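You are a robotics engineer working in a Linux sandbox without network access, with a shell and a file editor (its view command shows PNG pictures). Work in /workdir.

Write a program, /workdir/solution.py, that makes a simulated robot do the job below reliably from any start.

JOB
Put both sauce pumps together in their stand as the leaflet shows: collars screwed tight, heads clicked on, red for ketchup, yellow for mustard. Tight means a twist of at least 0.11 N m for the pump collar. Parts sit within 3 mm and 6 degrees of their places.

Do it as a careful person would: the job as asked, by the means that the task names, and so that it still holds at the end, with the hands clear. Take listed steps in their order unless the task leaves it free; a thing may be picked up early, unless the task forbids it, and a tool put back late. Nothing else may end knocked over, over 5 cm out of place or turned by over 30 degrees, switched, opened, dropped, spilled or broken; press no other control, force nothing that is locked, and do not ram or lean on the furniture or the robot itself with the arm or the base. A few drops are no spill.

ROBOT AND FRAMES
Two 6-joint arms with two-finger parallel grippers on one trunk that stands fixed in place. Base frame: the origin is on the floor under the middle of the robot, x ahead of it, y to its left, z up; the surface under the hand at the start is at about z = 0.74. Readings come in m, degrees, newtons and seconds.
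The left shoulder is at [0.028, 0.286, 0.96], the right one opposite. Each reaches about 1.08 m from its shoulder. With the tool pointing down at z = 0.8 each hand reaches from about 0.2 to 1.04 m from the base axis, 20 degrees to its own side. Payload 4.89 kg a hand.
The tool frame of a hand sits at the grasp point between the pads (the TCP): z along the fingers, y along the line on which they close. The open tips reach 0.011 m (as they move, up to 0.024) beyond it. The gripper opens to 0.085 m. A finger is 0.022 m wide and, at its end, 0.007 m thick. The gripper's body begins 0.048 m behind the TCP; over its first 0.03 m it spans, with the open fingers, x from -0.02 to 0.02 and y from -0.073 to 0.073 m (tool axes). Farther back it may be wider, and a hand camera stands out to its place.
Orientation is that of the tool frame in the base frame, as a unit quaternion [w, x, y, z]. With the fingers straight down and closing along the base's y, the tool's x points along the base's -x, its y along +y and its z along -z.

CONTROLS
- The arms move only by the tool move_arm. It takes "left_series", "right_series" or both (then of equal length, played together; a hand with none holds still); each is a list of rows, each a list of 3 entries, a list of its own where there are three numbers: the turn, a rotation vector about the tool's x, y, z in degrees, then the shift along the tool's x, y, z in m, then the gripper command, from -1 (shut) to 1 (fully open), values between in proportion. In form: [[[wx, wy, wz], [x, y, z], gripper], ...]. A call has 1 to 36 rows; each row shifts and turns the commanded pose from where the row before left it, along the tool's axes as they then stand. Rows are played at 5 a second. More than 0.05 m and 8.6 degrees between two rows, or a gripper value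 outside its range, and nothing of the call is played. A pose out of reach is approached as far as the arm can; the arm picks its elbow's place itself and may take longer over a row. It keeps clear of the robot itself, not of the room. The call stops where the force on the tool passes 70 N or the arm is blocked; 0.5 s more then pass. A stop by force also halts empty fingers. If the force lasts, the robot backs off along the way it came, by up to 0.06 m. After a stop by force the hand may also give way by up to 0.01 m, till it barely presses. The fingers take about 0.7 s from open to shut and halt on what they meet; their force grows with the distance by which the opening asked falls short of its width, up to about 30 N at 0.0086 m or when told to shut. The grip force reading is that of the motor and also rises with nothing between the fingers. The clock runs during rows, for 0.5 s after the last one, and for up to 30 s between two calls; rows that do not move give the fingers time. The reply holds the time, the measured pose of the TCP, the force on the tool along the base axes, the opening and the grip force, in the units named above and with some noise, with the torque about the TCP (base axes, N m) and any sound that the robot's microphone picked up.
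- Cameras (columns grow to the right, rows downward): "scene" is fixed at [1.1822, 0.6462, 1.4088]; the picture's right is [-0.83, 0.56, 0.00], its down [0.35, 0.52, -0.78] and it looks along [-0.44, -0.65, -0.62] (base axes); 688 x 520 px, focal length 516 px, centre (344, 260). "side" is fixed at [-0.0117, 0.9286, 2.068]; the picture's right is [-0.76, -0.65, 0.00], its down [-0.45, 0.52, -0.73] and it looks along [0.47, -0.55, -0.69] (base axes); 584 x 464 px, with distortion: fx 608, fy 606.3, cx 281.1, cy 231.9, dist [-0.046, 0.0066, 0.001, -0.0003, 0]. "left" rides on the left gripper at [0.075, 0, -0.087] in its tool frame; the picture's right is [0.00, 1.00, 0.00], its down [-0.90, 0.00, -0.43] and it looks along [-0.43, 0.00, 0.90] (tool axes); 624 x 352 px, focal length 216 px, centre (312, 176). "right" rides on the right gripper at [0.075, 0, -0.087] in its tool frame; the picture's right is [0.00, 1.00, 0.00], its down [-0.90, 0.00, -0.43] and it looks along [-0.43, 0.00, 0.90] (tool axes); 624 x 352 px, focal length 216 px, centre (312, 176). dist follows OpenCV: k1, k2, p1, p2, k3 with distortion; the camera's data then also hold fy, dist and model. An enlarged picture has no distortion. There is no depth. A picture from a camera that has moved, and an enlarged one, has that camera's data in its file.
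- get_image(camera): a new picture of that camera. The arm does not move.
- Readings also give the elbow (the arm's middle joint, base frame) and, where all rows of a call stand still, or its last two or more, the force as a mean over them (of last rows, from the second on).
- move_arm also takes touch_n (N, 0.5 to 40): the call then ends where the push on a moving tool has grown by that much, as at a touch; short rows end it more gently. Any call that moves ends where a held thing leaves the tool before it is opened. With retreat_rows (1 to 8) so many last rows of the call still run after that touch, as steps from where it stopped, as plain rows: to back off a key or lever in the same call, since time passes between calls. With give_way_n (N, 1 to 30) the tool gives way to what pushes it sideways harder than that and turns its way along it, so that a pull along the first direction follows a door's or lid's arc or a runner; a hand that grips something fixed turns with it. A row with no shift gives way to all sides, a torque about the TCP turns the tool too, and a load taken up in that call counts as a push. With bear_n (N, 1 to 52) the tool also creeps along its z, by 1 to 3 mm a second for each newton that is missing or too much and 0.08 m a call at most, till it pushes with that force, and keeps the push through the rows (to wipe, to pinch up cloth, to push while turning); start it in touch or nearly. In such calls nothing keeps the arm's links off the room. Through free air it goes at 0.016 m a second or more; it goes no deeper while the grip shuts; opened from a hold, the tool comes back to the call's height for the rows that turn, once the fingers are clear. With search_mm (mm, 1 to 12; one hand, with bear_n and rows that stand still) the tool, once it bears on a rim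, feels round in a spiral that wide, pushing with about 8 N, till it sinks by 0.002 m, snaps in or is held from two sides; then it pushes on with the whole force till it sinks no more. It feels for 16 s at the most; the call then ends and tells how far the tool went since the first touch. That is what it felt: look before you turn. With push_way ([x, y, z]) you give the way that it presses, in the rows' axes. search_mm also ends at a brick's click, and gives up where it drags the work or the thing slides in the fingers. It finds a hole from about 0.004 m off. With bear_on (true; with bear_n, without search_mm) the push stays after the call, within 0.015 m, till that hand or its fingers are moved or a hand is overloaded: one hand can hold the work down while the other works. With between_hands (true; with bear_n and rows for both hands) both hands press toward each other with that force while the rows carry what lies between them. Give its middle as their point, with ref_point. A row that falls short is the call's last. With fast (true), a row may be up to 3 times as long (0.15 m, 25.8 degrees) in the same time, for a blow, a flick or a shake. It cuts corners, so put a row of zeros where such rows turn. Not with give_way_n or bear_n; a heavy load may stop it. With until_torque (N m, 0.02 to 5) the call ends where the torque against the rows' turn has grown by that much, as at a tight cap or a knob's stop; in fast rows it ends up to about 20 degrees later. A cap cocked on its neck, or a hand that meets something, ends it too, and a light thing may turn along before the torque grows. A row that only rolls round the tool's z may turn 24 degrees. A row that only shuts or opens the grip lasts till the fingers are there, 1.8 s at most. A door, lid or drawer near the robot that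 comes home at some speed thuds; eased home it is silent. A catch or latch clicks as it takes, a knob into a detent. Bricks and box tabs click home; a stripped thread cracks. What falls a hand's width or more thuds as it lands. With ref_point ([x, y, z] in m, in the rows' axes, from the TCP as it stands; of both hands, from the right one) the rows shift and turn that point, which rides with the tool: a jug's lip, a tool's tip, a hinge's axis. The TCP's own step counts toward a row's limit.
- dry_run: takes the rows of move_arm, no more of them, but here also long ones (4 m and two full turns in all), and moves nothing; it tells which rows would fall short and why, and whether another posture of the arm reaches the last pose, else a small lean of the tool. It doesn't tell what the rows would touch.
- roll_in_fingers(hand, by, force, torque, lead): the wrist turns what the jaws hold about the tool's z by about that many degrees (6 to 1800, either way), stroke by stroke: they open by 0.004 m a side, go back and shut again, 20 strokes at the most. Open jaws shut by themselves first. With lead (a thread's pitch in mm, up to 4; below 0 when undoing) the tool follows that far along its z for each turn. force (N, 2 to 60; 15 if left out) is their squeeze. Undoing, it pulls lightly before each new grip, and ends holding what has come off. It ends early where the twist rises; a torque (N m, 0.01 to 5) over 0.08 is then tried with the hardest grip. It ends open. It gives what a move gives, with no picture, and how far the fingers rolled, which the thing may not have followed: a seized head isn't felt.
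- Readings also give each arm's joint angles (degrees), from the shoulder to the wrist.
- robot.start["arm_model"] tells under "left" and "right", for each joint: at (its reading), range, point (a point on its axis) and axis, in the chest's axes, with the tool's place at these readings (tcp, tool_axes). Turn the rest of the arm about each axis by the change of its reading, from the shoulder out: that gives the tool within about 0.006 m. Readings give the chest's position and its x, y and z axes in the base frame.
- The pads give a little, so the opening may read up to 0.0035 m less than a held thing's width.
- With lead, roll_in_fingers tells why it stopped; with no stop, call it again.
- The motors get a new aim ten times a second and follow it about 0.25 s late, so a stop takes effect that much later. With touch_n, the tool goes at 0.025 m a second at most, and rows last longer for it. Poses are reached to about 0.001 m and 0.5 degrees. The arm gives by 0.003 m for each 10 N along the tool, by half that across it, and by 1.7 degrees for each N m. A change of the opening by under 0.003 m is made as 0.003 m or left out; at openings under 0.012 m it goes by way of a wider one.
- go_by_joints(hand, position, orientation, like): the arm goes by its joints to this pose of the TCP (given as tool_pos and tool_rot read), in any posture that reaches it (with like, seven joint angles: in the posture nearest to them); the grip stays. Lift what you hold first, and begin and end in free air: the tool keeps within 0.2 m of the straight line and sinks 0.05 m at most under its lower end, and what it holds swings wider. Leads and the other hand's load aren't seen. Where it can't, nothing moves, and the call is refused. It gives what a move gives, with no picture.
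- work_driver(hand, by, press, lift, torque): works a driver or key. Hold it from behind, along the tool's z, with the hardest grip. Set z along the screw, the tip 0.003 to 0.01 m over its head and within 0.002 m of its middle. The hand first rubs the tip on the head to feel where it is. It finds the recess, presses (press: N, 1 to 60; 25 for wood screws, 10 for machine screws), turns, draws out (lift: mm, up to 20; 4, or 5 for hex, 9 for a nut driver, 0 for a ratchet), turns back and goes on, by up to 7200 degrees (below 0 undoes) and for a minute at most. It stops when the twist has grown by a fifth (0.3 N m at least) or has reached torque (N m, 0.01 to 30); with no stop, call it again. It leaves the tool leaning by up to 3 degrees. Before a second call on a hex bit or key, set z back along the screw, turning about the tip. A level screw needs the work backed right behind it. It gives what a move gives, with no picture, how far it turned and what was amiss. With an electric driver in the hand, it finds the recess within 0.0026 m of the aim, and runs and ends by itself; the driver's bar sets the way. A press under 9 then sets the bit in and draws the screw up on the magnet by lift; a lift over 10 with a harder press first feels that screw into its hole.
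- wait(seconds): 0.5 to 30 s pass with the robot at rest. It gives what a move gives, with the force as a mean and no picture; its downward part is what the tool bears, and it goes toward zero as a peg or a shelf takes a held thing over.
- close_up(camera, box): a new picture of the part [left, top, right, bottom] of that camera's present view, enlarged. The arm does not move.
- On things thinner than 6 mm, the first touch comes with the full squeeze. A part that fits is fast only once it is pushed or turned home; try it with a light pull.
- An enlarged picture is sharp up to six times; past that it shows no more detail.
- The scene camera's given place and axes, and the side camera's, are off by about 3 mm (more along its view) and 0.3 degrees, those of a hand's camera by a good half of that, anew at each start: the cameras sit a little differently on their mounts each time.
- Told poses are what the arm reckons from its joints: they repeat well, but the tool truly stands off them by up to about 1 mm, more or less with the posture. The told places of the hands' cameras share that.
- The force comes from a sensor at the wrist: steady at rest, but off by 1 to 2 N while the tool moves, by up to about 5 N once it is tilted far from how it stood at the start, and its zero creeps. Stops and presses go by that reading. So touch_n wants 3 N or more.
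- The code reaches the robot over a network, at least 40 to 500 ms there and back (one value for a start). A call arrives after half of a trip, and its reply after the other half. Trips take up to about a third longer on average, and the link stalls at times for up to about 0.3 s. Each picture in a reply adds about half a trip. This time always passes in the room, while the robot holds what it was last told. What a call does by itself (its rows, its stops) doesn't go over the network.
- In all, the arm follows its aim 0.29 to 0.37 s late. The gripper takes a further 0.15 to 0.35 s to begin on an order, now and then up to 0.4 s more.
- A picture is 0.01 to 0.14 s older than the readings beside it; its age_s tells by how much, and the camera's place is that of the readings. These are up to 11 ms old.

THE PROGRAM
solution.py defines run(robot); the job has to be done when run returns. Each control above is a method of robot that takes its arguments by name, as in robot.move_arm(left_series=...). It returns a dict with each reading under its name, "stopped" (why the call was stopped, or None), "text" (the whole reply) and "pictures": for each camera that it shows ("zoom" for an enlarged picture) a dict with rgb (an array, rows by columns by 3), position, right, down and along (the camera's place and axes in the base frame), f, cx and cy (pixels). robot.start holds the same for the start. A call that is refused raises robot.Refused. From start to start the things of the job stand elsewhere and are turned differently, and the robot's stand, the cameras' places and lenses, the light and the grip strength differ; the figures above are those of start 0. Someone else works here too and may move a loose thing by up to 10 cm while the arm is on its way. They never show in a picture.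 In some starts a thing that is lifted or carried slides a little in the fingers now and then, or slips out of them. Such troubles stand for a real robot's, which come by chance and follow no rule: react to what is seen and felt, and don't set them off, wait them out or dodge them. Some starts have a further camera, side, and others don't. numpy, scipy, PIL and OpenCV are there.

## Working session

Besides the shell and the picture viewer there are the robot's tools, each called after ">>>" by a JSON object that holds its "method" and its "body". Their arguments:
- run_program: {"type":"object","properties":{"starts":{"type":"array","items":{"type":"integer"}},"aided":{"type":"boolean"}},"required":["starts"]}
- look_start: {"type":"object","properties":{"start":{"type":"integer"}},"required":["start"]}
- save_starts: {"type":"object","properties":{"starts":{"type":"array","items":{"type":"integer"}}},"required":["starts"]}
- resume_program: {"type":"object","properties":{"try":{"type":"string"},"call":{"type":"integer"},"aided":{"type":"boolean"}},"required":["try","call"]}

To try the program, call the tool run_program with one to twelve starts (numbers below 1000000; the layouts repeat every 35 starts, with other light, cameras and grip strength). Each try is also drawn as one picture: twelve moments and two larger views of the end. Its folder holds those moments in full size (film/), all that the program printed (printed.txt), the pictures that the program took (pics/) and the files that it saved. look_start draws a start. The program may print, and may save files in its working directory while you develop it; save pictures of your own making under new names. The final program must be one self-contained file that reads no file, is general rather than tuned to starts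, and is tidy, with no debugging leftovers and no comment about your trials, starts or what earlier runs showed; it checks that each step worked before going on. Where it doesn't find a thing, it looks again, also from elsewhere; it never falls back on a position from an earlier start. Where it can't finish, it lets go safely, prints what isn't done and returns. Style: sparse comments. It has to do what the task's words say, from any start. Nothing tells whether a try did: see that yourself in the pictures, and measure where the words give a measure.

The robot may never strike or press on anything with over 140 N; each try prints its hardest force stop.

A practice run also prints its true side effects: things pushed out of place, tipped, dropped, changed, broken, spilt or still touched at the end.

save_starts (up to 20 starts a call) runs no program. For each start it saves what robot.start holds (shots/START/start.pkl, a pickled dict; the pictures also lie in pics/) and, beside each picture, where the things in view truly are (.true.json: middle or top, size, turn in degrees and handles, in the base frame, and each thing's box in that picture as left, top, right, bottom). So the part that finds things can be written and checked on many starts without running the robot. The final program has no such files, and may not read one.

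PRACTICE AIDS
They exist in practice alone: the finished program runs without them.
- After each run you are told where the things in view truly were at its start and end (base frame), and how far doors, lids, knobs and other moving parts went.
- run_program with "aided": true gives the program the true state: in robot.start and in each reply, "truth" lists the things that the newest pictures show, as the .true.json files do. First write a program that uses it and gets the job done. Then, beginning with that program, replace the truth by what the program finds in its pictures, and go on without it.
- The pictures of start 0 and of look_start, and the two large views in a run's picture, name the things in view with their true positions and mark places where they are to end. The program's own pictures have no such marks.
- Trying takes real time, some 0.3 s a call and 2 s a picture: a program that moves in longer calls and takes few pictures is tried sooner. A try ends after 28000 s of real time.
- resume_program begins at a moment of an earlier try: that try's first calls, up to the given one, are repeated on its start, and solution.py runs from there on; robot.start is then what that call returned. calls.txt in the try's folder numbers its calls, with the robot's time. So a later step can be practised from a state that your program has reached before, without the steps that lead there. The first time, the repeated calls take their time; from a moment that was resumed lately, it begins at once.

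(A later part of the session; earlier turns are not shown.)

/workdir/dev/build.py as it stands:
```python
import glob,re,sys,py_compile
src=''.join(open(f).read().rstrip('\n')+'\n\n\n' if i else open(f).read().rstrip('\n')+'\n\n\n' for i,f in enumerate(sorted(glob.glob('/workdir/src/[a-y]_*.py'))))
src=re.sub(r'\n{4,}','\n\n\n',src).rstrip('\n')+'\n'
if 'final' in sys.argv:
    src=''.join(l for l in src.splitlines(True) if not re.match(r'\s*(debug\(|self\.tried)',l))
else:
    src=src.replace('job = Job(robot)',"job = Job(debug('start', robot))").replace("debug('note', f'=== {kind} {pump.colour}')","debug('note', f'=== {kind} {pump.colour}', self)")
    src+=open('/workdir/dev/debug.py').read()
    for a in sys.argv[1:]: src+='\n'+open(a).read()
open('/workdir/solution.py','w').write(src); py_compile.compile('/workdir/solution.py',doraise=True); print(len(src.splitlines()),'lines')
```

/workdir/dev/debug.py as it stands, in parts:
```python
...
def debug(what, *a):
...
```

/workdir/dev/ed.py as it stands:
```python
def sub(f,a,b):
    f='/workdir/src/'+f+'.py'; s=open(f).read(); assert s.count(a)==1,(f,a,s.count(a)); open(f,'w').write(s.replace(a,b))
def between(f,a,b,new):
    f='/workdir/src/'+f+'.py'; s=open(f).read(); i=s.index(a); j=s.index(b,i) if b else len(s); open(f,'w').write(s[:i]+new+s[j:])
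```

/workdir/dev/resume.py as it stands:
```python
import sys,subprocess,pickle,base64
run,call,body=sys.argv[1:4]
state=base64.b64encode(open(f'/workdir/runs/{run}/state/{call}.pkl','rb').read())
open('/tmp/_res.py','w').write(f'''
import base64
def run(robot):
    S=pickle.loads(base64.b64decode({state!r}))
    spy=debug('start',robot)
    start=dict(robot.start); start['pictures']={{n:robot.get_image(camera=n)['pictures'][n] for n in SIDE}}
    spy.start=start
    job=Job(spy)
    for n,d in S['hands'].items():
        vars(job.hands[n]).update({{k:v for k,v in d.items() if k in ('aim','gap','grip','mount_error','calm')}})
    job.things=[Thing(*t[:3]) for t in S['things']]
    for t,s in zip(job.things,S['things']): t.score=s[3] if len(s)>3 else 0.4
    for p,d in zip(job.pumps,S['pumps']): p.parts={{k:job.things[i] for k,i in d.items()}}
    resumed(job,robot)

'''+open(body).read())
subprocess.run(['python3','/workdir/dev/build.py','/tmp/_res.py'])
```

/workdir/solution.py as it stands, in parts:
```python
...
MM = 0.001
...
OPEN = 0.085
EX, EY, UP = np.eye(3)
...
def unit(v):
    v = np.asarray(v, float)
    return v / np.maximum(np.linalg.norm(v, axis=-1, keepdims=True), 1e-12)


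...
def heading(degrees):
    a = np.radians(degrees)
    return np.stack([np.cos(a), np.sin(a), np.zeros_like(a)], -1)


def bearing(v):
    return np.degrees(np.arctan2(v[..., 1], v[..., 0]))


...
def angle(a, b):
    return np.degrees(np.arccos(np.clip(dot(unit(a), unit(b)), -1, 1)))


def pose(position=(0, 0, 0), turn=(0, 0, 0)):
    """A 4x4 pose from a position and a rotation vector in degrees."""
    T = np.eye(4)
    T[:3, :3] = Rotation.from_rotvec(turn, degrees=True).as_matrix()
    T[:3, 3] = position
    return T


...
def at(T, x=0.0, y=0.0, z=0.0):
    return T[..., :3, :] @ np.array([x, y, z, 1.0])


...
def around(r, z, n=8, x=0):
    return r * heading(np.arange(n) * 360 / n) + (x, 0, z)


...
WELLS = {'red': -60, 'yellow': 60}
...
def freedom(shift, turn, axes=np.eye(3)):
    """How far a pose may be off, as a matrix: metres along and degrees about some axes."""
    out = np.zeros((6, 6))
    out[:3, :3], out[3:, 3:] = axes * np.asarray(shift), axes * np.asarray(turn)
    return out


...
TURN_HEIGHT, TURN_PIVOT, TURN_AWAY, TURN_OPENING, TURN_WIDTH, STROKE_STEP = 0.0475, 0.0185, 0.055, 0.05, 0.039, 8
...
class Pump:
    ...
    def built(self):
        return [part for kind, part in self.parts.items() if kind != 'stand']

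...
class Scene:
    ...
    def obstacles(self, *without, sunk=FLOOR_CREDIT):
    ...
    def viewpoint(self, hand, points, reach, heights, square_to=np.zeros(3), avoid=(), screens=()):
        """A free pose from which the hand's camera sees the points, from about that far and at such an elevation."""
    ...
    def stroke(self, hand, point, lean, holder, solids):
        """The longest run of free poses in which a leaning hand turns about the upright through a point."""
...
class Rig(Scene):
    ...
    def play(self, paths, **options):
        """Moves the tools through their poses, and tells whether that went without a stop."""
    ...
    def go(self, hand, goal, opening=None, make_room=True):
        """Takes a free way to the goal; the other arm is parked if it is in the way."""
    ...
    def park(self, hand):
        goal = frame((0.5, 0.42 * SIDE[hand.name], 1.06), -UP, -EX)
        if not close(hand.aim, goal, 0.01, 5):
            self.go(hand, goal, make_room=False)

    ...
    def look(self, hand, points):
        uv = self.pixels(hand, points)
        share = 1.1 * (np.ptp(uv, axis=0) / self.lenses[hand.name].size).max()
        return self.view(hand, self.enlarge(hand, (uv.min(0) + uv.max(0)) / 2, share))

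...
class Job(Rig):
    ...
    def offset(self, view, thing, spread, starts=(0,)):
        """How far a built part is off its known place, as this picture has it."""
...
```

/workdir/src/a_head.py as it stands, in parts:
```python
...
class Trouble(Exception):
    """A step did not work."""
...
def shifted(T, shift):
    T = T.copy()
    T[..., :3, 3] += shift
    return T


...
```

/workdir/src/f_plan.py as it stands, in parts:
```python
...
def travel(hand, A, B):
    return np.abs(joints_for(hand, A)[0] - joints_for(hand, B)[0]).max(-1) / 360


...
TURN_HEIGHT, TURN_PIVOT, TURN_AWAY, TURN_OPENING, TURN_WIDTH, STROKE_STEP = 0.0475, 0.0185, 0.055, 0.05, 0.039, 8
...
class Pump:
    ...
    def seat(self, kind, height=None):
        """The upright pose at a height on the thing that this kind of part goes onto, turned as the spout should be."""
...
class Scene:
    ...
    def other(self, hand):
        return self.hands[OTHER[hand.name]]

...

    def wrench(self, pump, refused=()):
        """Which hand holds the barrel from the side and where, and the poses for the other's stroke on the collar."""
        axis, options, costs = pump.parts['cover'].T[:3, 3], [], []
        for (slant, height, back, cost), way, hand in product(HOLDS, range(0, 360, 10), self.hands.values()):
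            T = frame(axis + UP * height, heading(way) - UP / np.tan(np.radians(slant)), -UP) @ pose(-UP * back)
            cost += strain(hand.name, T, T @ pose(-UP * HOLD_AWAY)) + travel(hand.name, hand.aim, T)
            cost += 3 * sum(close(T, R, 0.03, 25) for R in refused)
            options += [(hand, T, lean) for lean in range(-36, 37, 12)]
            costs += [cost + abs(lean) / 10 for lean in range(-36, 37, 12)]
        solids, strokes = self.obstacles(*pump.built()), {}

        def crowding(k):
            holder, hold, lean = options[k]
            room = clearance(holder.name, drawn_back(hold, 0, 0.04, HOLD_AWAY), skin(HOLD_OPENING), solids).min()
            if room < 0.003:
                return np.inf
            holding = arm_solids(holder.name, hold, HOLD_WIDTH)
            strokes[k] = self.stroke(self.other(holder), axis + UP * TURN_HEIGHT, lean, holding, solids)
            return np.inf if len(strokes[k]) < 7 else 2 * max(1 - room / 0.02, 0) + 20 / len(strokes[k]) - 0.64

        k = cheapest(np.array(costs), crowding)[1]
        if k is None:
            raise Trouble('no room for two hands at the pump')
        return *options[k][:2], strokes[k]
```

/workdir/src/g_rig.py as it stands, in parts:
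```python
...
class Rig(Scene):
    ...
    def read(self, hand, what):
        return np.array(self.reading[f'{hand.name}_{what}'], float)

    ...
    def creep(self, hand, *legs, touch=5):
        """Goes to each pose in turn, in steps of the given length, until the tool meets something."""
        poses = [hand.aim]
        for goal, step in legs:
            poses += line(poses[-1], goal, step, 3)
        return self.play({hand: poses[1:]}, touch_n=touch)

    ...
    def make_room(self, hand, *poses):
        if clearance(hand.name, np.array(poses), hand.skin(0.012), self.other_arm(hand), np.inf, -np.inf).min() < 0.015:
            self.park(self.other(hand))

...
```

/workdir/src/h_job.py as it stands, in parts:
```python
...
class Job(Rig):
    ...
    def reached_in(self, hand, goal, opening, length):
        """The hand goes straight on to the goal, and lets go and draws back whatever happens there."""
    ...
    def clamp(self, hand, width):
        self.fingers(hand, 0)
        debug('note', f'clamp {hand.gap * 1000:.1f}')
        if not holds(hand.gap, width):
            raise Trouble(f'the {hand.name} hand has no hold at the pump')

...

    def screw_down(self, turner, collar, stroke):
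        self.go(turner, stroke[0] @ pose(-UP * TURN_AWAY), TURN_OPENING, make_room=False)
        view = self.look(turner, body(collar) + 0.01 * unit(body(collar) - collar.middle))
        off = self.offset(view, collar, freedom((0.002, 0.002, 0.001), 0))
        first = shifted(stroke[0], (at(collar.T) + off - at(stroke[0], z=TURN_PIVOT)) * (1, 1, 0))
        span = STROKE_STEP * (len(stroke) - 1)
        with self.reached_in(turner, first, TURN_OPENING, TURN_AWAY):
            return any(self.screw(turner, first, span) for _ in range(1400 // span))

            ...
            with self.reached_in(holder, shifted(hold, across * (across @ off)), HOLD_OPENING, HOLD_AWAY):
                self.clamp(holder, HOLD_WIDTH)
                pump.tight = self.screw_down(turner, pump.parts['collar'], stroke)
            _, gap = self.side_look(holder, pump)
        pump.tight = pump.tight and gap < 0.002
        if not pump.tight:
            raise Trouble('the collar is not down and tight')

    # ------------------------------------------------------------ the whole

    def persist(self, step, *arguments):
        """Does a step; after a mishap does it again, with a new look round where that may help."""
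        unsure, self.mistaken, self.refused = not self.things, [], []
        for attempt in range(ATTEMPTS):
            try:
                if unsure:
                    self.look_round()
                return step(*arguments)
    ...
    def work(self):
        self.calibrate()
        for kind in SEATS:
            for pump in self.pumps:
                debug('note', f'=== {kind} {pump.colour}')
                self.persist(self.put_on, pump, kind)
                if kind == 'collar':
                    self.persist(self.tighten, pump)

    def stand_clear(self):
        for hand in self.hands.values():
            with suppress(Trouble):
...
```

```bash
cd /workdir; cp solution.py bak/solution_037.py; cat > dev/e10.py <<'EOF'
def resumed(job, robot):
    for pump in job.pumps:
        stand, collar = pump.parts['stand'], pump.parts['collar']
        well = at(stand.T, WELLS[pump.colour] * MM, 0, 0.04)
        pts = np.vstack([body(collar), well + around(0.055, -0.03), well + around(0.055, 0.01)])
        rows = []
        def lateral(hand, tag):
            view = job.look(hand, pts)
            way = unit(np.cross(UP, view.eye - well))
            try:
                a, b = job.offset(view, collar, freedom(0.002, 0)), job.offset(view, stand, freedom(0.002, 0))
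            except Trouble as t:
                print(tag, t); return
            rows.append((tag, hand.name, way, way @ (at(collar.T) + a - well - b), angle(view.eye - collar.middle, UP)))
        for hand in job.hands.values():
            for az in (0, 60, 120):
                try:
                    T = job.viewpoint(hand, np.vstack([around(0.051, 0, 12) + well, at(collar.T, z=0.02) + around(0.02, 0, 6)]), 0.3, (30, 45), heading(az))
                    job.go(hand, T, OPEN); job.play({hand: [hand.aim]})
                    lateral(hand, f'side{az}')
                except Trouble as t:
                    print(t)
            point = at(pump.parts['cover'].T, z=TURN_HEIGHT)
            grips = job.stroke(hand, point, 0, [], job.obstacles(*pump.built()))
            for T in grips[[0, len(grips) // 2, -1]]:
                job.go(hand, T @ pose(-UP * TURN_AWAY), TURN_OPENING); job.play({hand: [hand.aim]})
                lateral(hand, 'own')
            job.park(hand)
        A, b = np.array([r[2][:2] for r in rows]), np.array([r[3] for r in rows])
        x = np.linalg.lstsq(A, b, rcond=None)[0]
        print(pump.colour, 'off', (x * 1000).round(2).tolist(), 'in stand frame', (stand.T[:2, :2].T @ x * 1000).round(2).tolist())
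        for r, e in zip(rows, b - A @ x):
            print(f'  {r[0]} {r[1]} az {bearing(r[2]) - 90:.0f} zen {r[4]:.0f} lat {r[3] * 1000:.2f} res {e * 1000:.2f}')
EOF
python3 dev/resume.py 036_start17 383 dev/e10.py
```

```text
2223 lines
```

>>> {"method": "resume_program", "body": {"try": "036_start17", "call": 383, "aided": true}}

```text
start 17: the program crashed; ended at 967 s after 50 calls; force stops 0; side effects: none; picture: runs/039_start17/film.png
truly, at the start (base frame, m): sauce pump stand middle [0.78, -0.1, 0.765], turned -90.0 degrees; sauce jar middle [0.879, 0.279, 0.79], turned 99.0 degrees; steel jar cover middle [0.88, 0.125, 0.759], turned -90.0 degrees; pump barrel middle [0.775, 0.26, 0.801], turned -90.0 degrees; valve ball middle [0.803, 0.111, 0.756], turned 56.0 degrees; pump spring middle [0.646, 0.053, 0.765], turned 138.0 degrees; pump plunger middle [0.714, 0.138, 0.787], turned 124.0 degrees; sauce jar middle [0.912, -0.52, 0.789], turned -41.0 degrees; steel jar cover middle [0.88, -0.325, 0.759], turned -90.0 degrees; pump barrel middle [0.775, -0.46, 0.801], turned -90.0 degrees; valve ball middle [0.802, -0.327, 0.756], turned -32.0 degrees; pump spring middle [0.721, -0.249, 0.765], turned -169.0 degrees; pump plunger middle [0.735, -0.294, 0.787], turned 118.0 degrees; pump collar middle [0.71, 0.08, 0.756], turned -1.0 degrees; red pump head middle [0.652, 0.305, 0.759], turned -145.0 degrees; pump collar middle [0.677, -0.332, 0.756], turned 107.0 degrees
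truly, at the end (base frame, m): sauce pump stand middle [0.78, -0.1, 0.765], turned -90.0 degrees; sauce jar middle [0.78, -0.041, 0.79], turned 24.0 degrees; steel jar cover middle [0.78, -0.042, 0.838], turned -102.0 degrees; pump barrel middle [0.78, -0.043, 0.817], turned -91.0 degrees; valve ball middle [0.78, -0.044, 0.777], turned -1.0 degrees; pump spring middle [0.78, -0.043, 0.812], turned -171.0 degrees; pump plunger middle [0.779, -0.043, 0.876], turned -12.0 degrees; sauce jar middle [0.78, -0.161, 0.79], turned 55.0 degrees; steel jar cover middle [0.781, -0.161, 0.838], turned -63.0 degrees; pump barrel middle [0.782, -0.162, 0.817], turned -102.0 degrees; valve ball middle [0.782, -0.161, 0.777], turned 167.0 degrees; pump spring middle [0.782, -0.161, 0.812], turned -132.0 degrees; pump plunger middle [0.782, -0.161, 0.876], turned 150.0 degrees; pump collar middle [0.78, -0.043, 0.867], turned 13.0 degrees; red pump head middle [0.652, 0.305, 0.759], turned -145.0 degrees; pump collar middle [0.782, -0.162, 0.867], turned 26.0 degrees
red off [-0.09, -2.88] in stand frame [2.88, -0.09]
  side0 left az -240 zen 70 lat 1.46 res -0.05
  side60 left az -240 zen 70 lat 1.46 res -0.05
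  side120 left az -160 zen 70 lat 2.73 res 0.06
  own left az -52 zen 24 lat -2.02 res -0.20
  own left az -171 zen 24 lat 2.89 res 0.07
  own left az 68 zen 24 lat -1.05 res -0.05
  side0 right az -241 zen 70 lat 1.53 res 0.05
  side60 right az -241 zen 70 lat 1.51 res 0.03
  side120 right az -160 zen 53 lat 2.41 res -0.26
  own right az -12 zen 23 lat -2.78 res 0.05
  own right az -130 zen 24 lat 1.90 res 0.10
  own right az -251 zen 24 lat 0.97 res -0.06
Traceback (most recent call last):
  File "solution.py", line 2189, in run
    resumed(job,robot)
    ~~~~~~~^^^^^^^^^^^
  File "solution.py", line 2215, in resumed
    for T in grips[[0, len(grips) // 2, -1]]:
             ~~~~~^^^^^^^^^^^^^^^^^^^^^^^^^^
IndexError: index 0 is out of bounds for axis 0 with size 0
```

```bash
cd /workdir; cat > /tmp/e.py <<'EOF'
exec(open('/workdir/dev/ed.py').read())
sub('h_job', """    def screw_down(self, turner, collar, stroke):
        self.go(turner, stroke[0] @ pose(-UP * TURN_AWAY), TURN_OPENING, make_room=False)
        view = self.look(turner, body(collar) + 0.01 * unit(body(collar) - collar.middle))
        off = self.offset(view, collar, freedom((0.002, 0.002, 0.001), 0))
        first = shifted(stroke[0], (at(collar.T) + off - at(stroke[0], z=TURN_PIVOT)) * (1, 1, 0))
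        span = STROKE_STEP * (len(stroke) - 1)
""", """    def on_collar(self, hand, collar, grip):
        \"\"\"The grip on the collar, corrected by a look from where the hand hovers.\"\"\"
        view = self.look(hand, body(collar) + 0.01 * unit(body(collar) - collar.middle))
        off = self.offset(view, collar, freedom((0.002, 0.002, 0.001), 0))
        return shifted(grip, (at(collar.T) + off - at(grip, z=TURN_PIVOT)) * (1, 1, 0))

    def screw_down(self, turner, collar, stroke):
        self.go(turner, stroke[0] @ pose(-UP * TURN_AWAY), TURN_OPENING, make_room=False)
        first, span = self.on_collar(turner, collar, stroke[0]), STROKE_STEP * (len(stroke) - 1)
""")
sub('h_job', """    # ------------------------------------------------------------ the whole
""", """    def off_axis(self, hand, pump, grips):
        \"\"\"How far the collar stands off the middle of its well, by two looks that each tell this across their sight.\"\"\"
        stand, collar, spread = pump.parts['stand'], pump.parts['collar'], freedom(0.002, 0)
        well, across = at(pump.seat('jar')), []
        for grip in grips:
            self.go(hand, grip @ pose(-UP * TURN_AWAY), TURN_OPENING)
            view = self.look(hand, np.vstack([body(collar), well + around(0.055, 0), well + around(0.055, 0.042)]))
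            off = at(collar.T) + self.offset(view, collar, spread) - well - self.offset(view, stand, spread)
            across.append(grip[:3, 1] @ off)
        off = np.r_[np.linalg.solve(grips[:, :2, 1], across), 0]
        debug('note', f'off axis {(off * 1000).round(2).tolist()}')
        for part in pump.built():
            part.T = shifted(part.T, (well + off - at(part.T)) * (1, 1, 0))
        return off

    def centre(self, pump):
        \"\"\"The play of jar, cover and barrel adds up: shifts the barrel, by its collar, over the middle of the well.\"\"\"
        hand, grips = self.crossed_grips(pump)
        self.make_room(hand, *grips)
        for _ in range(3):
            off = self.off_axis(hand, pump, grips)
            if np.linalg.norm(off) < 0.0007:
                return
            grips = grips[::-1]
            with self.reached_in(hand, self.on_collar(hand, pump.parts['collar'], grips[0]), TURN_OPENING, TURN_AWAY):
                self.clamp(hand, TURN_WIDTH)
                self.creep(hand, (shifted(hand.aim, -off), 0.001))

    # ------------------------------------------------------------ the whole
""")
sub('h_job', """                    self.persist(self.tighten, pump)
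""", """                    self.persist(self.tighten, pump)
                    with suppress(Trouble):
                        self.persist(self.centre, pump)
""")
sub('f_plan', """    def wrench(self, pump""", """    def crossed_grips(self, pump):
        \"\"\"A hand, and two of its grips on the collar that lie about square to each other.\"\"\"
        point, solids = at(pump.parts['cover'].T, z=TURN_HEIGHT), self.obstacles(*pump.built())
        hands = sorted(self.hands.values(), key=lambda hand: np.linalg.norm(at(hand.aim) - point))
        for apart, lean, hand in product((11, 6), (0, -12, 12, -24, 24, -36, 36), hands):
            stroke = self.stroke(hand, point, lean, [], solids)
            if len(stroke) > apart:
                first = np.argmin(travel(hand.name, hand.aim, stroke[:-apart]))
                return hand, stroke[[first, first + apart]]
        raise Trouble('no room for a hand at the collar')

    def wrench(self, pump""")
EOF
python3 /tmp/e.py; cat > dev/e11.py <<'EOF'
def resumed(job, robot):
    for pump in job.pumps:
        pump.tight = True
        job.persist(job.centre, pump)
    for pump in job.pumps:
        job.persist(job.put_on, pump, 'head')
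    job.stand_clear()
EOF
python3 dev/resume.py 036_start17 383 dev/e11.py
```

```text
2241 lines
```

>>> {"method": "resume_program", "body": {"try": "036_start17", "call": 383, "aided": true}}

```text
start 17: the program ran to its end; ended at 1029 s after 79 calls; force stops 0; side effects: none; picture: runs/040_start17/film.png
truly, at the start (base frame, m): sauce pump stand middle [0.78, -0.1, 0.765], turned -90.0 degrees; sauce jar middle [0.879, 0.279, 0.79], turned 99.0 degrees; steel jar cover middle [0.88, 0.125, 0.759], turned -90.0 degrees; pump barrel middle [0.775, 0.26, 0.801], turned -90.0 degrees; valve ball middle [0.803, 0.111, 0.756], turned 56.0 degrees; pump spring middle [0.646, 0.053, 0.765], turned 138.0 degrees; pump plunger middle [0.714, 0.138, 0.787], turned 124.0 degrees; sauce jar middle [0.912, -0.52, 0.789], turned -41.0 degrees; steel jar cover middle [0.88, -0.325, 0.759], turned -90.0 degrees; pump barrel middle [0.775, -0.46, 0.801], turned -90.0 degrees; valve ball middle [0.802, -0.327, 0.756], turned -32.0 degrees; pump spring middle [0.721, -0.249, 0.765], turned -169.0 degrees; pump plunger middle [0.735, -0.294, 0.787], turned 118.0 degrees; pump collar middle [0.71, 0.08, 0.756], turned -1.0 degrees; red pump head middle [0.652, 0.305, 0.759], turned -145.0 degrees; pump collar middle [0.677, -0.332, 0.756], turned 107.0 degrees
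truly, at the end (base frame, m): sauce pump stand middle [0.78, -0.1, 0.765], turned -90.0 degrees; sauce jar middle [0.78, -0.041, 0.79], turned 24.0 degrees; steel jar cover middle [0.781, -0.041, 0.838], turned -102.0 degrees; pump barrel middle [0.781, -0.04, 0.817], turned -91.0 degrees; pump plunger middle [0.781, -0.039, 0.876], turned -13.0 degrees; sauce jar middle [0.781, -0.161, 0.79], turned 55.0 degrees; steel jar cover middle [0.781, -0.161, 0.838], turned -63.0 degrees; pump barrel middle [0.781, -0.16, 0.817], turned -102.0 degrees; pump plunger middle [0.781, -0.159, 0.876], turned 150.0 degrees; pump collar middle [0.781, -0.04, 0.867], turned 13.0 degrees; red pump head middle [0.765, -0.039, 0.916], turned -90.0 degrees; pump collar middle [0.781, -0.16, 0.867], turned 27.0 degrees; yellow pump head middle [0.765, -0.159, 0.916], turned -89.0 degrees; green drying board middle [0.795, -0.385, 0.753], turned -90.0 degrees
```

```bash
cd /workdir; cut -c1-200 runs/040_start17/log.txt
```

```text
    #1 offset collar s0.33 seen 0.46 moved [-1.4 -1.3  0.3] 0.0d tilt 0.0 TRUE err [-0.9 -0.1  0.4] tilt 0
    #2 offset stand s0.52 seen 0.30 moved [-1.1 -0.   0.4] 0.0d tilt 0.0 TRUE err [-0.7  0.   0.4] tilt 0
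    #3 offset collar s0.41 seen 0.46 moved [-1.  -0.9  0.9] 0.0d tilt 0.0 TRUE err [-0.5  0.2  1. ] tilt 0
    #4 offset stand s0.62 seen 0.26 moved [-0.6 -0.1  0.7] 0.0d tilt 0.0 TRUE err [-0.3 -0.1  0.7] tilt 0
  off axis [-0.02, -3.09, 0.0]
    #5 offset collar s0.43 seen 0.46 moved [-0.7  0.   0.3] 0.0d tilt 0.0 TRUE err [-0.4 -0.   0.4] tilt 0
  clamp 39.6
    #6 offset collar s0.40 seen 0.46 moved [ 0.4  2.4  0.4] 0.0d tilt 0.0 TRUE err [-0.3  0.3  0.4] tilt 0
    #7 offset stand s0.62 seen 0.26 moved [-0.6 -0.1  0.9] 0.0d tilt 0.0 TRUE err [-0.2 -0.1  0.9] tilt 0
    #8 offset collar s0.36 seen 0.45 moved [ 0.   2.2  1.1] 0.0d tilt 0.0 TRUE err [-0.7  0.1  1.2] tilt 0
    #9 offset stand s0.54 seen 0.29 moved [-0.7  0.   0.4] 0.0d tilt 0.0 TRUE err [-0.3  0.1  0.4] tilt 0
  off axis [1.02, -0.81, 0.0]
    #10 offset collar s0.38 seen 0.46 moved [-0.7  0.   0.2] 0.0d tilt 0.0 TRUE err [-0.4  0.2  0.3] tilt 0
  clamp 38.7
    #11 offset collar s0.36 seen 0.46 moved [-1.8  0.2  0.4] 0.0d tilt 0.0 TRUE err [-0.5 -0.5  0.5] tilt 0
    #12 offset stand s0.52 seen 0.30 moved [-0.7  0.   0.5] 0.0d tilt 0.0 TRUE err [-0.3  0.1  0.5] tilt 0
    #13 offset collar s0.41 seen 0.46 moved [-1.6  0.4  0.5] 0.0d tilt 0.0 TRUE err [-0.3 -0.4  0.5] tilt 0
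    #14 offset stand s0.63 seen 0.26 moved [-0.6 -0.1  0.9] 0.0d tilt 0.0 TRUE err [-0.3 -0.   0.9] tilt 0
  off axis [0.09, -0.54, 0.0]
    #15 offset collar s0.34 seen 0.47 moved [ 1.3 -0.5  1.2] 0.0d tilt 0.0 TRUE err [-1.   0.4  0.8] tilt 0
    #16 offset stand s0.50 seen 0.35 moved [-0.9 -0.1  0.4] 0.0d tilt 0.0 TRUE err [-0.5 -0.1  0.4] tilt 0
    #17 offset collar s0.41 seen 0.46 moved [ 1.5 -0.2  1.2] 0.0d tilt 0.0 TRUE err [-0.8  0.7  0.8] tilt 0
    #18 offset stand s0.70 seen 0.19 moved [-0.9 -0.   1.4] 0.0d tilt 0.0 TRUE err [-0.5  0.   1.4] tilt 0
  off axis [1.61, -1.42, 0.0]
    #19 offset collar s0.42 seen 0.46 moved [-0.7 -0.1  0.4] 0.0d tilt 0.0 TRUE err [-0.6  0.5  0. ] tilt 0
  clamp 38.7
    #20 offset collar s0.40 seen 0.46 moved [-1.7  1.4  0.7] 0.0d tilt 0.0 TRUE err [-0.7  0.   0.3] tilt 0
    #21 offset stand s0.69 seen 0.20 moved [-0.8  0.2  1.6] 0.0d tilt 0.0 TRUE err [-0.4  0.2  1.6] tilt 0
    #22 offset collar s0.34 seen 0.46 moved [-2.   1.1  0.4] 0.0d tilt 0.0 TRUE err [-0.9 -0.2  0. ] tilt 0
    #23 offset stand s0.51 seen 0.36 moved [-1.2 -0.1  0.4] 0.0d tilt 0.0 TRUE err [-0.9 -0.1  0.4] tilt 0
  off axis [0.66, -0.17, 0.0]
    grasp left head at [ 663.6  291.3  758.3] tilt 1 lean 1/0 low 4.5 open 50
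    #24 inspect head s0.62 seen 0.41 judged 0.46 moved [-1.1  0.3 -0.4] 0.1d tilt 1.0 TRUE err [ 1.6 -0.7 -1.3] tilt 0
  shut 33.6 for 33.6
    #25 landmark cover s0.41 seen 0.38 moved [ 1.2 -0.1  0. ] 0.0d tilt 0.0 TRUE err [ 1.5  0.4  0. ] tilt 0
    #26 twin cover s0.54 seen 0.34 moved [-1.6  0.1 -0.6] 0.0d tilt 0.0 TRUE err [-0.   0.4 -0.6] tilt 0
    #27 stem plunger s0.48 seen 0.38 moved [ 0.3  2.5  0. ] 0.2d tilt 0.5 TRUE err [ 1.7  1.4 -0. ] tilt 0
    #28 part head s0.49 seen 0.65 moved [-1.3  0.1 -0.4] 1.0d tilt 1.1 TRUE err [ 1.4  1.   0.3] tilt 1
    #29 landmark cover s0.42 seen 0.39 moved [ 0.3  0.2  0. ] 0.0d tilt 0.0 TRUE err [ 1.9  0.5  0. ] tilt 0
    #30 twin cover s0.54 seen 0.33 moved [-1.9 -0.1 -0.6] 0.0d tilt 0.0 TRUE err [-0.1  0.5 -0.6] tilt 0
    #31 stem plunger s0.53 seen 0.38 moved [ 0.3  0.5  0. ] 0.4d tilt 0.1 TRUE err [ 2.4  2.1 -0. ] tilt 0
    #32 part head s0.47 seen 0.65 moved [ 0.2 -0.   0.3] 0.2d tilt 0.2 TRUE err [ 1.5  1.3 -0.1] tilt 1
    [53 t975.2] left at [783.1 -38.2 941.4] F [ 0.  -0.3  1.9] gap 33.6 {'touch_n': 5} stopped in row 15 (left hand): the force on the tool changed by as muc []
  lowered: short 9.1 of depth 11.0, drop 0.0
    [54 t978.8] left at [783.5 -38.4 931.9] F [-1.8 -0.6 19.5] gap 33.6 {'touch_n': 24}  ['heard: snap']
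    [56 t983.8] left at [782.6 -38.4 981.2] F [ 0.3  0.9  0.7] gap 45.9 {}  []
    #33 landmark cover s0.46 seen 0.36 moved [ 0.4  0.2  0. ] 0.0d tilt 0.0 TRUE err [ 1.3  0.8  0. ] tilt 0
    #34 twin cover s0.56 seen 0.33 moved [-1.9  0.1 -0.8] 0.0d tilt 0.0 TRUE err [-0.6  0.9 -0.8] tilt 0
    #35 stem plunger s0.48 seen 0.12 moved [ 0.3 -0.2  0. ] 0.1d tilt 0.2 TRUE err [ 2.1  1.2 -0. ] tilt 1
    #36 part head s0.52 seen 0.85 moved [-1.3 -0.8  0.8] 0.7d tilt 0.7 TRUE err [ 1.1  0.4 -0.3] tilt 1
  seated: off [-1.6 -0.4  0.8] tilt 0.7 yaw 0.5
    grasp right head at [ 678.  -412.1  759.3] tilt 0 lean 0/0 low 4.5 open 50
    #37 inspect head s0.59 seen 0.41 judged 0.43 moved [-0.6  0.  -0.3] 0.1d tilt 0.3 TRUE err [ 0.6 -0.4  0.1] tilt 0
  shut 33.6 for 33.6
    #38 landmark cover s0.49 seen 0.39 moved [-0.1 -0.5  0. ] 0.0d tilt 0.0 TRUE err [-0.   0.4  0. ] tilt 0
    #39 twin cover s0.53 seen 0.37 moved [ 1.5 -0.1 -1.7] 0.0d tilt 0.0 TRUE err [ 1.5  0.3 -1.7] tilt 0
    #40 stem plunger s0.46 seen 0.32 moved [ 0.7  1.5  0. ] 0.9d tilt 0.2 TRUE err [ 0.5 -0.5 -0. ] tilt 1
    #41 part head s0.45 seen 0.70 moved [ 0.7  0.1  0.4] 0.7d tilt 1.0 TRUE err [ 0.5 -0.3 -0.1] tilt 0
    [70 t1013.1] right at [ 781.9 -159.3  939.7] F [-0.2  0.5  1.9] gap 33.6 {'touch_n': 5} stopped in row 14 (right hand): the force on the tool changed by as mu []
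  lowered: short 8.3 of depth 11.0, drop 0.0
    [71 t1016.8] right at [ 783.1 -158.8  930.6] F [-2.4 -0.3 20.9] gap 33.6 {'touch_n': 24}  ['heard: snap']
    [73 t1021.3] right at [ 781.2 -159.5  980.4] F [ 0.2  0.2 -0.2] gap 45.9 {}  []
    #42 landmark cover s0.55 seen 0.36 moved [ 0.4  0.1  0. ] 0.0d tilt 0.0 TRUE err [ 0.3  0.5  0. ] tilt 0
    #43 twin cover s0.53 seen 0.37 moved [ 1.3 -0.2 -1.8] 0.0d tilt 0.0 TRUE err [ 1.6  0.3 -1.8] tilt 0
    #44 stem plunger s0.39 seen 0.08 moved [-0.  -0.1 -0. ] 0.0d tilt 0.2 TRUE err [ 0.8 -0.4 -0. ] tilt 1
    #45 part head s0.45 seen 0.87 moved [-0.8  0.3  0.3] 1.2d tilt 1.2 TRUE err [ 0.6 -0.2 -1. ] tilt 0
  seated: off [-0.6  0.3  0.3] tilt 1.2 yaw 1.0
```

```bash
cd /workdir; cat > /tmp/e.py <<'EOF'
exec(open('/workdir/dev/ed.py').read())
sub('h_job', """        for _ in range(3):
            off = self.off_axis(hand, pump, grips)
            if np.linalg.norm(off) < 0.0007:
                return
""", """        for tolerance in (0.0007, 0.0008, 0.001, 0.0015):
            off = self.off_axis(hand, pump, grips)
            if np.linalg.norm(off) < tolerance:
                return
""")
sub('h_job', """                self.creep(hand, (shifted(hand.aim, -off), 0.001))
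""", """                self.creep(hand, (shifted(hand.aim, -off), 0.001))
        raise Trouble('the pump does not stand over the middle of its well')
""")
EOF
python3 /tmp/e.py; python3 dev/build.py
```

```text
2219 lines
```

>>> {"method": "run_program", "body": {"starts": [73,80,82,83,84,85], "aided": true}}

```text
start 73: the program ran to its end; ended at 855 s after 385 calls; force stops 0; side effects: none; picture: runs/041_start73/film.png
truly, at the start (base frame, m): sauce pump stand middle [0.811, 0.009, 0.765], turned -88.0 degrees; sauce jar middle [0.959, 0.417, 0.789], turned 152.0 degrees; steel jar cover middle [0.93, 0.225, 0.759], turned -90.0 degrees; pump barrel middle [0.825, 0.36, 0.801], turned -90.0 degrees; valve ball middle [0.853, 0.237, 0.756], turned -38.0 degrees; pump spring middle [0.715, 0.138, 0.75], turned 0.0 degrees; pump plunger middle [0.859, 0.304, 0.787], turned 40.0 degrees; sauce jar middle [0.998, -0.391, 0.789], turned 127.0 degrees; steel jar cover middle [0.93, -0.225, 0.759], turned -90.0 degrees; pump barrel middle [0.647, -0.234, 0.758], turned 111.0 degrees; valve ball middle [0.76, -0.154, 0.748], turned 2.0 degrees; pump spring middle [0.884, -0.394, 0.773], turned 22.0 degrees; pump plunger middle [0.646, -0.272, 0.748], turned -82.0 degrees; pump collar middle [0.738, 0.269, 0.756], turned 26.0 degrees; red pump head middle [0.74, 0.425, 0.754], turned -153.0 degrees; pump collar middle [0.75, -0.28, 0.756], turned -90.0 degrees
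truly, at the end (base frame, m): sauce pump stand middle [0.811, 0.009, 0.765], turned -88.0 degrees; sauce jar middle [0.81, 0.069, 0.79], turned 49.0 degrees; steel jar cover middle [0.81, 0.069, 0.838], turned -87.0 degrees; pump barrel middle [0.81, 0.069, 0.817], turned -104.0 degrees; valve ball middle [0.81, 0.069, 0.777], turned -85.0 degrees; pump spring middle [0.809, 0.069, 0.812], turned -24.0 degrees; pump plunger middle [0.81, 0.07, 0.876], turned -50.0 degrees; sauce jar middle [0.813, -0.051, 0.79], turned 158.0 degrees; steel jar cover middle [0.812, -0.052, 0.838], turned -92.0 degrees; pump barrel middle [0.812, -0.052, 0.817], turned 49.0 degrees; valve ball middle [0.812, -0.052, 0.777], turned 105.0 degrees; pump spring middle [0.812, -0.052, 0.812], turned 70.0 degrees; pump plunger middle [0.813, -0.051, 0.876], turned -179.0 degrees; pump collar middle [0.81, 0.069, 0.867], turned 25.0 degrees; red pump head middle [0.793, 0.07, 0.915], turned -88.0 degrees; pump collar middle [0.812, -0.052, 0.867], turned -9.0 degrees
Both pumps are assembled.

start 80: the program ran to its end; ended at 1539 s after 729 calls; force stops 0; side effects: none; picture: runs/041_start80/film.png
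truly, at the start (base frame, m): sauce pump stand middle [0.727, 0.018, 0.765], turned -85.0 degrees; sauce jar middle [0.893, 0.418, 0.789], turned -14.0 degrees; steel jar cover middle [0.86, 0.282, 0.759], turned -16.0 degrees; pump barrel middle [0.778, 0.399, 0.801], turned 110.0 degrees; valve ball middle [0.836, 0.186, 0.756], turned 125.0 degrees; pump spring middle [0.697, 0.258, 0.773], turned 92.0 degrees; pump plunger middle [0.775, 0.285, 0.787], turned -90.0 degrees; sauce jar middle [0.875, -0.35, 0.79], turned -70.0 degrees; steel jar cover middle [0.88, -0.225, 0.759], turned -90.0 degrees; pump barrel middle [0.678, -0.17, 0.801], turned -72.0 degrees; valve ball middle [0.727, -0.353, 0.756], turned 8.0 degrees; pump spring middle [0.784, -0.26, 0.773], turned 140.0 degrees; pump plunger middle [0.805, -0.173, 0.787], turned 37.0 degrees; pump collar middle [0.676, 0.185, 0.756], turned 73.0 degrees; red pump head middle [0.673, 0.429, 0.754], turned -156.0 degrees; pump collar middle [0.712, -0.255, 0.756], turned -129.0 degrees
truly, at the end (base frame, m): sauce pump stand middle [0.727, 0.018, 0.765], turned -85.0 degrees; sauce jar middle [0.722, 0.078, 0.79], turned -97.0 degrees; steel jar cover middle [0.722, 0.078, 0.838], turned -46.0 degrees; pump barrel middle [0.722, 0.078, 0.817], turned 76.0 degrees; valve ball middle [0.722, 0.078, 0.777], turned 107.0 degrees; pump spring middle [0.722, 0.078, 0.812], turned 50.0 degrees; pump plunger middle [0.732, -0.041, 0.876], turned -151.0 degrees; sauce jar middle [0.731, -0.043, 0.79], turned 34.0 degrees; steel jar cover middle [0.732, -0.043, 0.838], turned -105.0 degrees; pump barrel middle [0.732, -0.042, 0.817], turned -74.0 degrees; valve ball middle [0.732, -0.041, 0.777], turned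 -7.0 degrees; pump spring middle [0.732, -0.042, 0.812], turned 101.0 degrees; pump plunger middle [0.722, 0.077, 0.876], turned 170.0 degrees; pump collar middle [0.722, 0.078, 0.867], turned 22.0 degrees; red pump head middle [0.705, 0.075, 0.915], turned -85.0 degrees; pump collar middle [0.732, -0.042, 0.867], turned -79.0 degrees
Mishap: the plunger is not where it was.
Mishap: the plunger could not be taken.
Mishap: the plunger is not where it was.
Mishap: the plunger cannot be taken as it lies.
Mishap: the plunger cannot be taken as it lies.
Mishap: the plunger cannot be taken as it lies.
Mishap: the plunger cannot be taken as it lies.
Mishap: the plunger cannot be taken as it lies.
Mishap: the plunger cannot be taken as it lies.
Mishap: the plunger cannot be taken as it lies.
Both pumps are assembled.

start 82: the program ran to its end; ended at 850 s after 387 calls; force stops 0; side effects: none; picture: runs/041_start82/film.png
truly, at the start (base frame, m): sauce pump stand middle [0.83, 0.1, 0.765], turned -90.0 degrees; sauce jar middle [0.915, 0.487, 0.79], turned -22.0 degrees; steel jar cover middle [0.93, 0.325, 0.759], turned -90.0 degrees; pump barrel middle [0.731, 0.344, 0.801], turned 178.0 degrees; valve ball middle [0.694, 0.406, 0.748], turned 76.0 degrees; pump spring middle [0.725, 0.538, 0.75], turned -175.0 degrees; pump plunger middle [0.714, 0.28, 0.787], turned 12.0 degrees; sauce jar middle [0.877, -0.297, 0.79], turned -74.0 degrees; steel jar cover middle [0.916, -0.098, 0.759], turned 32.0 degrees; pump barrel middle [0.777, -0.298, 0.801], turned -168.0 degrees; valve ball middle [0.796, -0.201, 0.756], turned 172.0 degrees; pump spring middle [0.714, -0.079, 0.773], turned 176.0 degrees; pump plunger middle [0.752, -0.17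, 0.787], turned -26.0 degrees; pump collar middle [0.775, 0.273, 0.756], turned 143.0 degrees; red pump head middle [0.743, 0.455, 0.759], turned -90.0 degrees; pump collar middle [0.706, -0.263, 0.756], turned 115.0 degrees
truly, at the end (base frame, m): sauce pump stand middle [0.83, 0.1, 0.765], turned -90.0 degrees; sauce jar middle [0.83, 0.16, 0.79], turned -97.0 degrees; steel jar cover middle [0.83, 0.16, 0.838], turned -122.0 degrees; pump barrel middle [0.83, 0.16, 0.817], turned -162.0 degrees; valve ball middle [0.829, 0.16, 0.777], turned 66.0 degrees; pump spring middle [0.83, 0.16, 0.812], turned 3.0 degrees; pump plunger middle [0.83, 0.16, 0.876], turned -29.0 degrees; sauce jar middle [0.83, 0.04, 0.79], turned -17.0 degrees; steel jar cover middle [0.831, 0.041, 0.838], turned -13.0 degrees; pump barrel middle [0.83, 0.04, 0.817], turned -121.0 degrees; valve ball middle [0.831, 0.04, 0.777], turned 65.0 degrees; pump spring middle [0.83, 0.04, 0.812], turned -15.0 degrees; pump plunger middle [0.83, 0.04, 0.876], turned -86.0 degrees; pump collar middle [0.83, 0.16, 0.867], turned 168.0 degrees; red pump head middle [0.813, 0.161, 0.916], turned -91.0 degrees; pump collar middle [0.83, 0.04, 0.867], turned 151.0 degrees
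Both pumps are assembled.

start 83: the program ran to its end; ended at 961 s after 431 calls; force stops 0; side effects: none; picture: runs/041_start83/film.png
truly, at the start (base frame, m): sauce pump stand middle [0.66, -0.063, 0.765], turned 97.0 degrees; sauce jar middle [0.952, 0.355, 0.788], turned -85.0 degrees; steel jar cover middle [0.88, 0.175, 0.759], turned -90.0 degrees; pump barrel middle [0.925, 0.262, 0.801], turned 167.0 degrees; valve ball middle [0.712, 0.188, 0.756], turned 100.0 degrees; pump spring middle [0.629, 0.113, 0.75], turned 92.0 degrees; pump plunger middle [0.666, 0.216, 0.787], turned -32.0 degrees; sauce jar middle [0.915, -0.456, 0.79], turned -72.0 degrees; steel jar cover middle [0.871, -0.257, 0.759], turned -86.0 degrees; pump barrel middle [0.675, -0.379, 0.801], turned -6.0 degrees; valve ball middle [0.721, -0.29, 0.756], turned 116.0 degrees; pump spring middle [0.899, -0.36, 0.773], turned 47.0 degrees; pump plunger middle [0.821, -0.418, 0.787], turned 43.0 degrees; pump collar middle [0.763, 0.114, 0.756], turned 50.0 degrees; red pump head middle [0.787, 0.355, 0.761], turned 38.0 degrees; pump collar middle [0.645, -0.288, 0.754], turned 2.0 degrees
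truly, at the end (base frame, m): sauce pump stand middle [0.66, -0.063, 0.765], turned 97.0 degrees; sauce jar middle [0.669, -0.121, 0.79], turned -151.0 degrees; steel jar cover middle [0.668, -0.122, 0.838], turned -150.0 degrees; pump barrel middle [0.668, -0.122, 0.817], turned 120.0 degrees; valve ball middle [0.668, -0.122, 0.777], turned 69.0 degrees; pump spring middle [0.668, -0.122, 0.812], turned -147.0 degrees; pump plunger middle [0.668, -0.121, 0.876], turned -48.0 degrees; sauce jar middle [0.653, -0.002, 0.79], turned -58.0 degrees; steel jar cover middle [0.653, -0.002, 0.838], turned 18.0 degrees; pump barrel middle [0.653, -0.002, 0.817], turned -3.0 degrees; valve ball middle [0.653, -0.003, 0.777], turned -154.0 degrees; pump spring middle [0.653, -0.002, 0.812], turned 64.0 degrees; pump plunger middle [0.653, -0.002, 0.876], turned 70.0 degrees; pump collar middle [0.668, -0.122, 0.867], turned -5.0 degrees; red pump head middle [0.685, -0.119, 0.916], turned 97.0 degrees; pump collar middle [0.653, -0.002, 0.867], turned -113.0 degrees
Mishap: the jar cannot be taken as it lies.
Mishap: the jar cannot be taken as it lies.
Both pumps are assembled.

start 84: the program ran to its end; ended at 1256 s after 700 calls; force stops 0; side effects: none; picture: runs/041_start84/film.png
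truly, at the start (base frame, m): sauce pump stand middle [0.763, 0.097, 0.765], turned -91.0 degrees; sauce jar middle [0.901, 0.479, 0.79], turned 0.0 degrees; steel jar cover middle [0.88, 0.325, 0.759], turned -90.0 degrees; pump barrel middle [0.714, 0.37, 0.801], turned 22.0 degrees; valve ball middle [0.718, 0.429, 0.756], turned -155.0 degrees; pump spring middle [0.774, 0.28, 0.773], turned 125.0 degrees; pump plunger middle [0.807, 0.41, 0.787], turned 152.0 degrees; sauce jar middle [0.89, -0.297, 0.79], turned 9.0 degrees; steel jar cover middle [0.887, -0.101, 0.759], turned 85.0 degrees; pump barrel middle [0.774, -0.326, 0.793], turned -15.0 degrees; valve ball middle [0.698, -0.078, 0.756], turned -78.0 degrees; pump spring middle [0.628, -0.114, 0.75], turned 82.0 degrees; pump plunger middle [0.72, -0.21, 0.787], turned -74.0 degrees; pump collar middle [0.665, 0.261, 0.754], turned 155.0 degrees; red pump head middle [0.755, 0.53, 0.754], turned 175.0 degrees; pump collar middle [0.756, -0.067, 0.756], turned 96.0 degrees
truly, at the end (base frame, m): sauce pump stand middle [0.763, 0.097, 0.765], turned -91.0 degrees; sauce jar middle [0.764, 0.156, 0.79], turned -74.0 degrees; steel jar cover middle [0.764, 0.156, 0.838], turned -75.0 degrees; pump barrel middle [0.765, 0.156, 0.817], turned -14.0 degrees; valve ball middle [0.765, 0.156, 0.777], turned 128.0 degrees; pump spring middle [0.812, 0.249, 0.75], turned 81.0 degrees; pump plunger middle [0.807, 0.41, 0.787], turned 152.0 degrees; sauce jar middle [0.762, 0.037, 0.79], turned 98.0 degrees; steel jar cover middle [0.761, 0.036, 0.838], turned -172.0 degrees; pump barrel middle [0.761, 0.037, 0.817], turned 44.0 degrees; valve ball middle [0.761, 0.037, 0.777], turned -172.0 degrees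; pump spring middle [0.764, 0.156, 0.812], turned 32.0 degrees; pump plunger middle [0.72, -0.21, 0.787], turned -74.0 degrees; pump collar middle [0.665, 0.261, 0.754], turned 155.0 degrees; red pump head middle [0.755, 0.53, 0.754], turned 175.0 degrees; pump collar middle [0.756, -0.067, 0.756], turned 96.0 degrees
Mishap: the cover could not be taken.
Mishap: the barrel has slipped out.
Mishap: the spring cannot be taken as it lies.
Mishap: the spring cannot be taken as it lies.
Mishap: the spring is not where it was.
Mishap: the spring is not where it was.
Mishap: the spring is not where it was.
Mishap: no spring is to be seen.
Mishap: the spring cannot be taken as it lies.
Mishap: the spring cannot be taken as it lies.
Mishap: the spring cannot be taken as it lies.
Mishap: the spring is not where it was.
Mishap: the spring is not where it was.
Mishap: no spring is to be seen.
Mishap: the spring cannot be taken as it lies.
Mishap: the spring is not where it was.
Stopped: too many mishaps.
Not done on the red pump: put on the plunger, put on the collar, put on the head, tighten the collar.
Not done on the yellow pump: put on the spring, put on the plunger, put on the collar, put on the head, tighten the collar.

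start 85: the program ran to its end; ended at 952 s after 433 calls; force stops 0; side effects: none; picture: runs/041_start85/film.png
truly, at the start (base frame, m): sauce pump stand middle [0.775, 0.091, 0.765], turned -89.0 degrees; sauce jar middle [0.901, 0.467, 0.79], turned 5.0 degrees; steel jar cover middle [0.88, 0.325, 0.759], turned -90.0 degrees; pump barrel middle [0.714, 0.384, 0.801], turned 160.0 degrees; valve ball middle [0.806, 0.503, 0.756], turned -36.0 degrees; pump spring middle [0.626, 0.354, 0.75], turned -101.0 degrees; pump plunger middle [0.699, 0.205, 0.748], turned 5.0 degrees; sauce jar middle [0.9, -0.322, 0.789], turned -98.0 degrees; steel jar cover middle [0.911, -0.179, 0.759], turned -103.0 degrees; pump barrel middle [0.822, -0.358, 0.758], turned -151.0 degrees; valve ball middle [0.796, -0.075, 0.756], turned 109.0 degrees; pump spring middle [0.901, -0.086, 0.773], turned -70.0 degrees; pump plunger middle [0.674, -0.154, 0.787], turned -14.0 degrees; pump collar middle [0.768, 0.281, 0.756], turned 12.0 degrees; red pump head middle [0.662, 0.47, 0.759], turned 16.0 degrees; pump collar middle [0.656, -0.083, 0.756], turned -113.0 degrees
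truly, at the end (base frame, m): sauce pump stand middle [0.775, 0.091, 0.765], turned -89.0 degrees; sauce jar middle [0.775, 0.151, 0.79], turned -72.0 degrees; steel jar cover middle [0.774, 0.151, 0.838], turned -106.0 degrees; pump barrel middle [0.775, 0.151, 0.817], turned 84.0 degrees; valve ball middle [0.775, 0.15, 0.777], turned -58.0 degrees; pump spring middle [0.775, 0.151, 0.812], turned 55.0 degrees; pump plunger middle [0.775, 0.152, 0.876], turned -81.0 degrees; sauce jar middle [0.775, 0.03, 0.79], turned -1.0 degrees; steel jar cover middle [0.775, 0.031, 0.838], turned -87.0 degrees; pump barrel middle [0.775, 0.031, 0.817], turned -91.0 degrees; valve ball middle [0.775, 0.03, 0.777], turned 75.0 degrees; pump spring middle [0.776, 0.03, 0.812], turned -84.0 degrees; pump plunger middle [0.776, 0.03, 0.876], turned 73.0 degrees; pump collar middle [0.775, 0.151, 0.867], turned 66.0 degrees; red pump head middle [0.759, 0.152, 0.915], turned -89.0 degrees; pump collar middle [0.775, 0.031, 0.867], turned -23.0 degrees
Mishap: the right arm was stopped on its way.
Both pumps are assembled.
```

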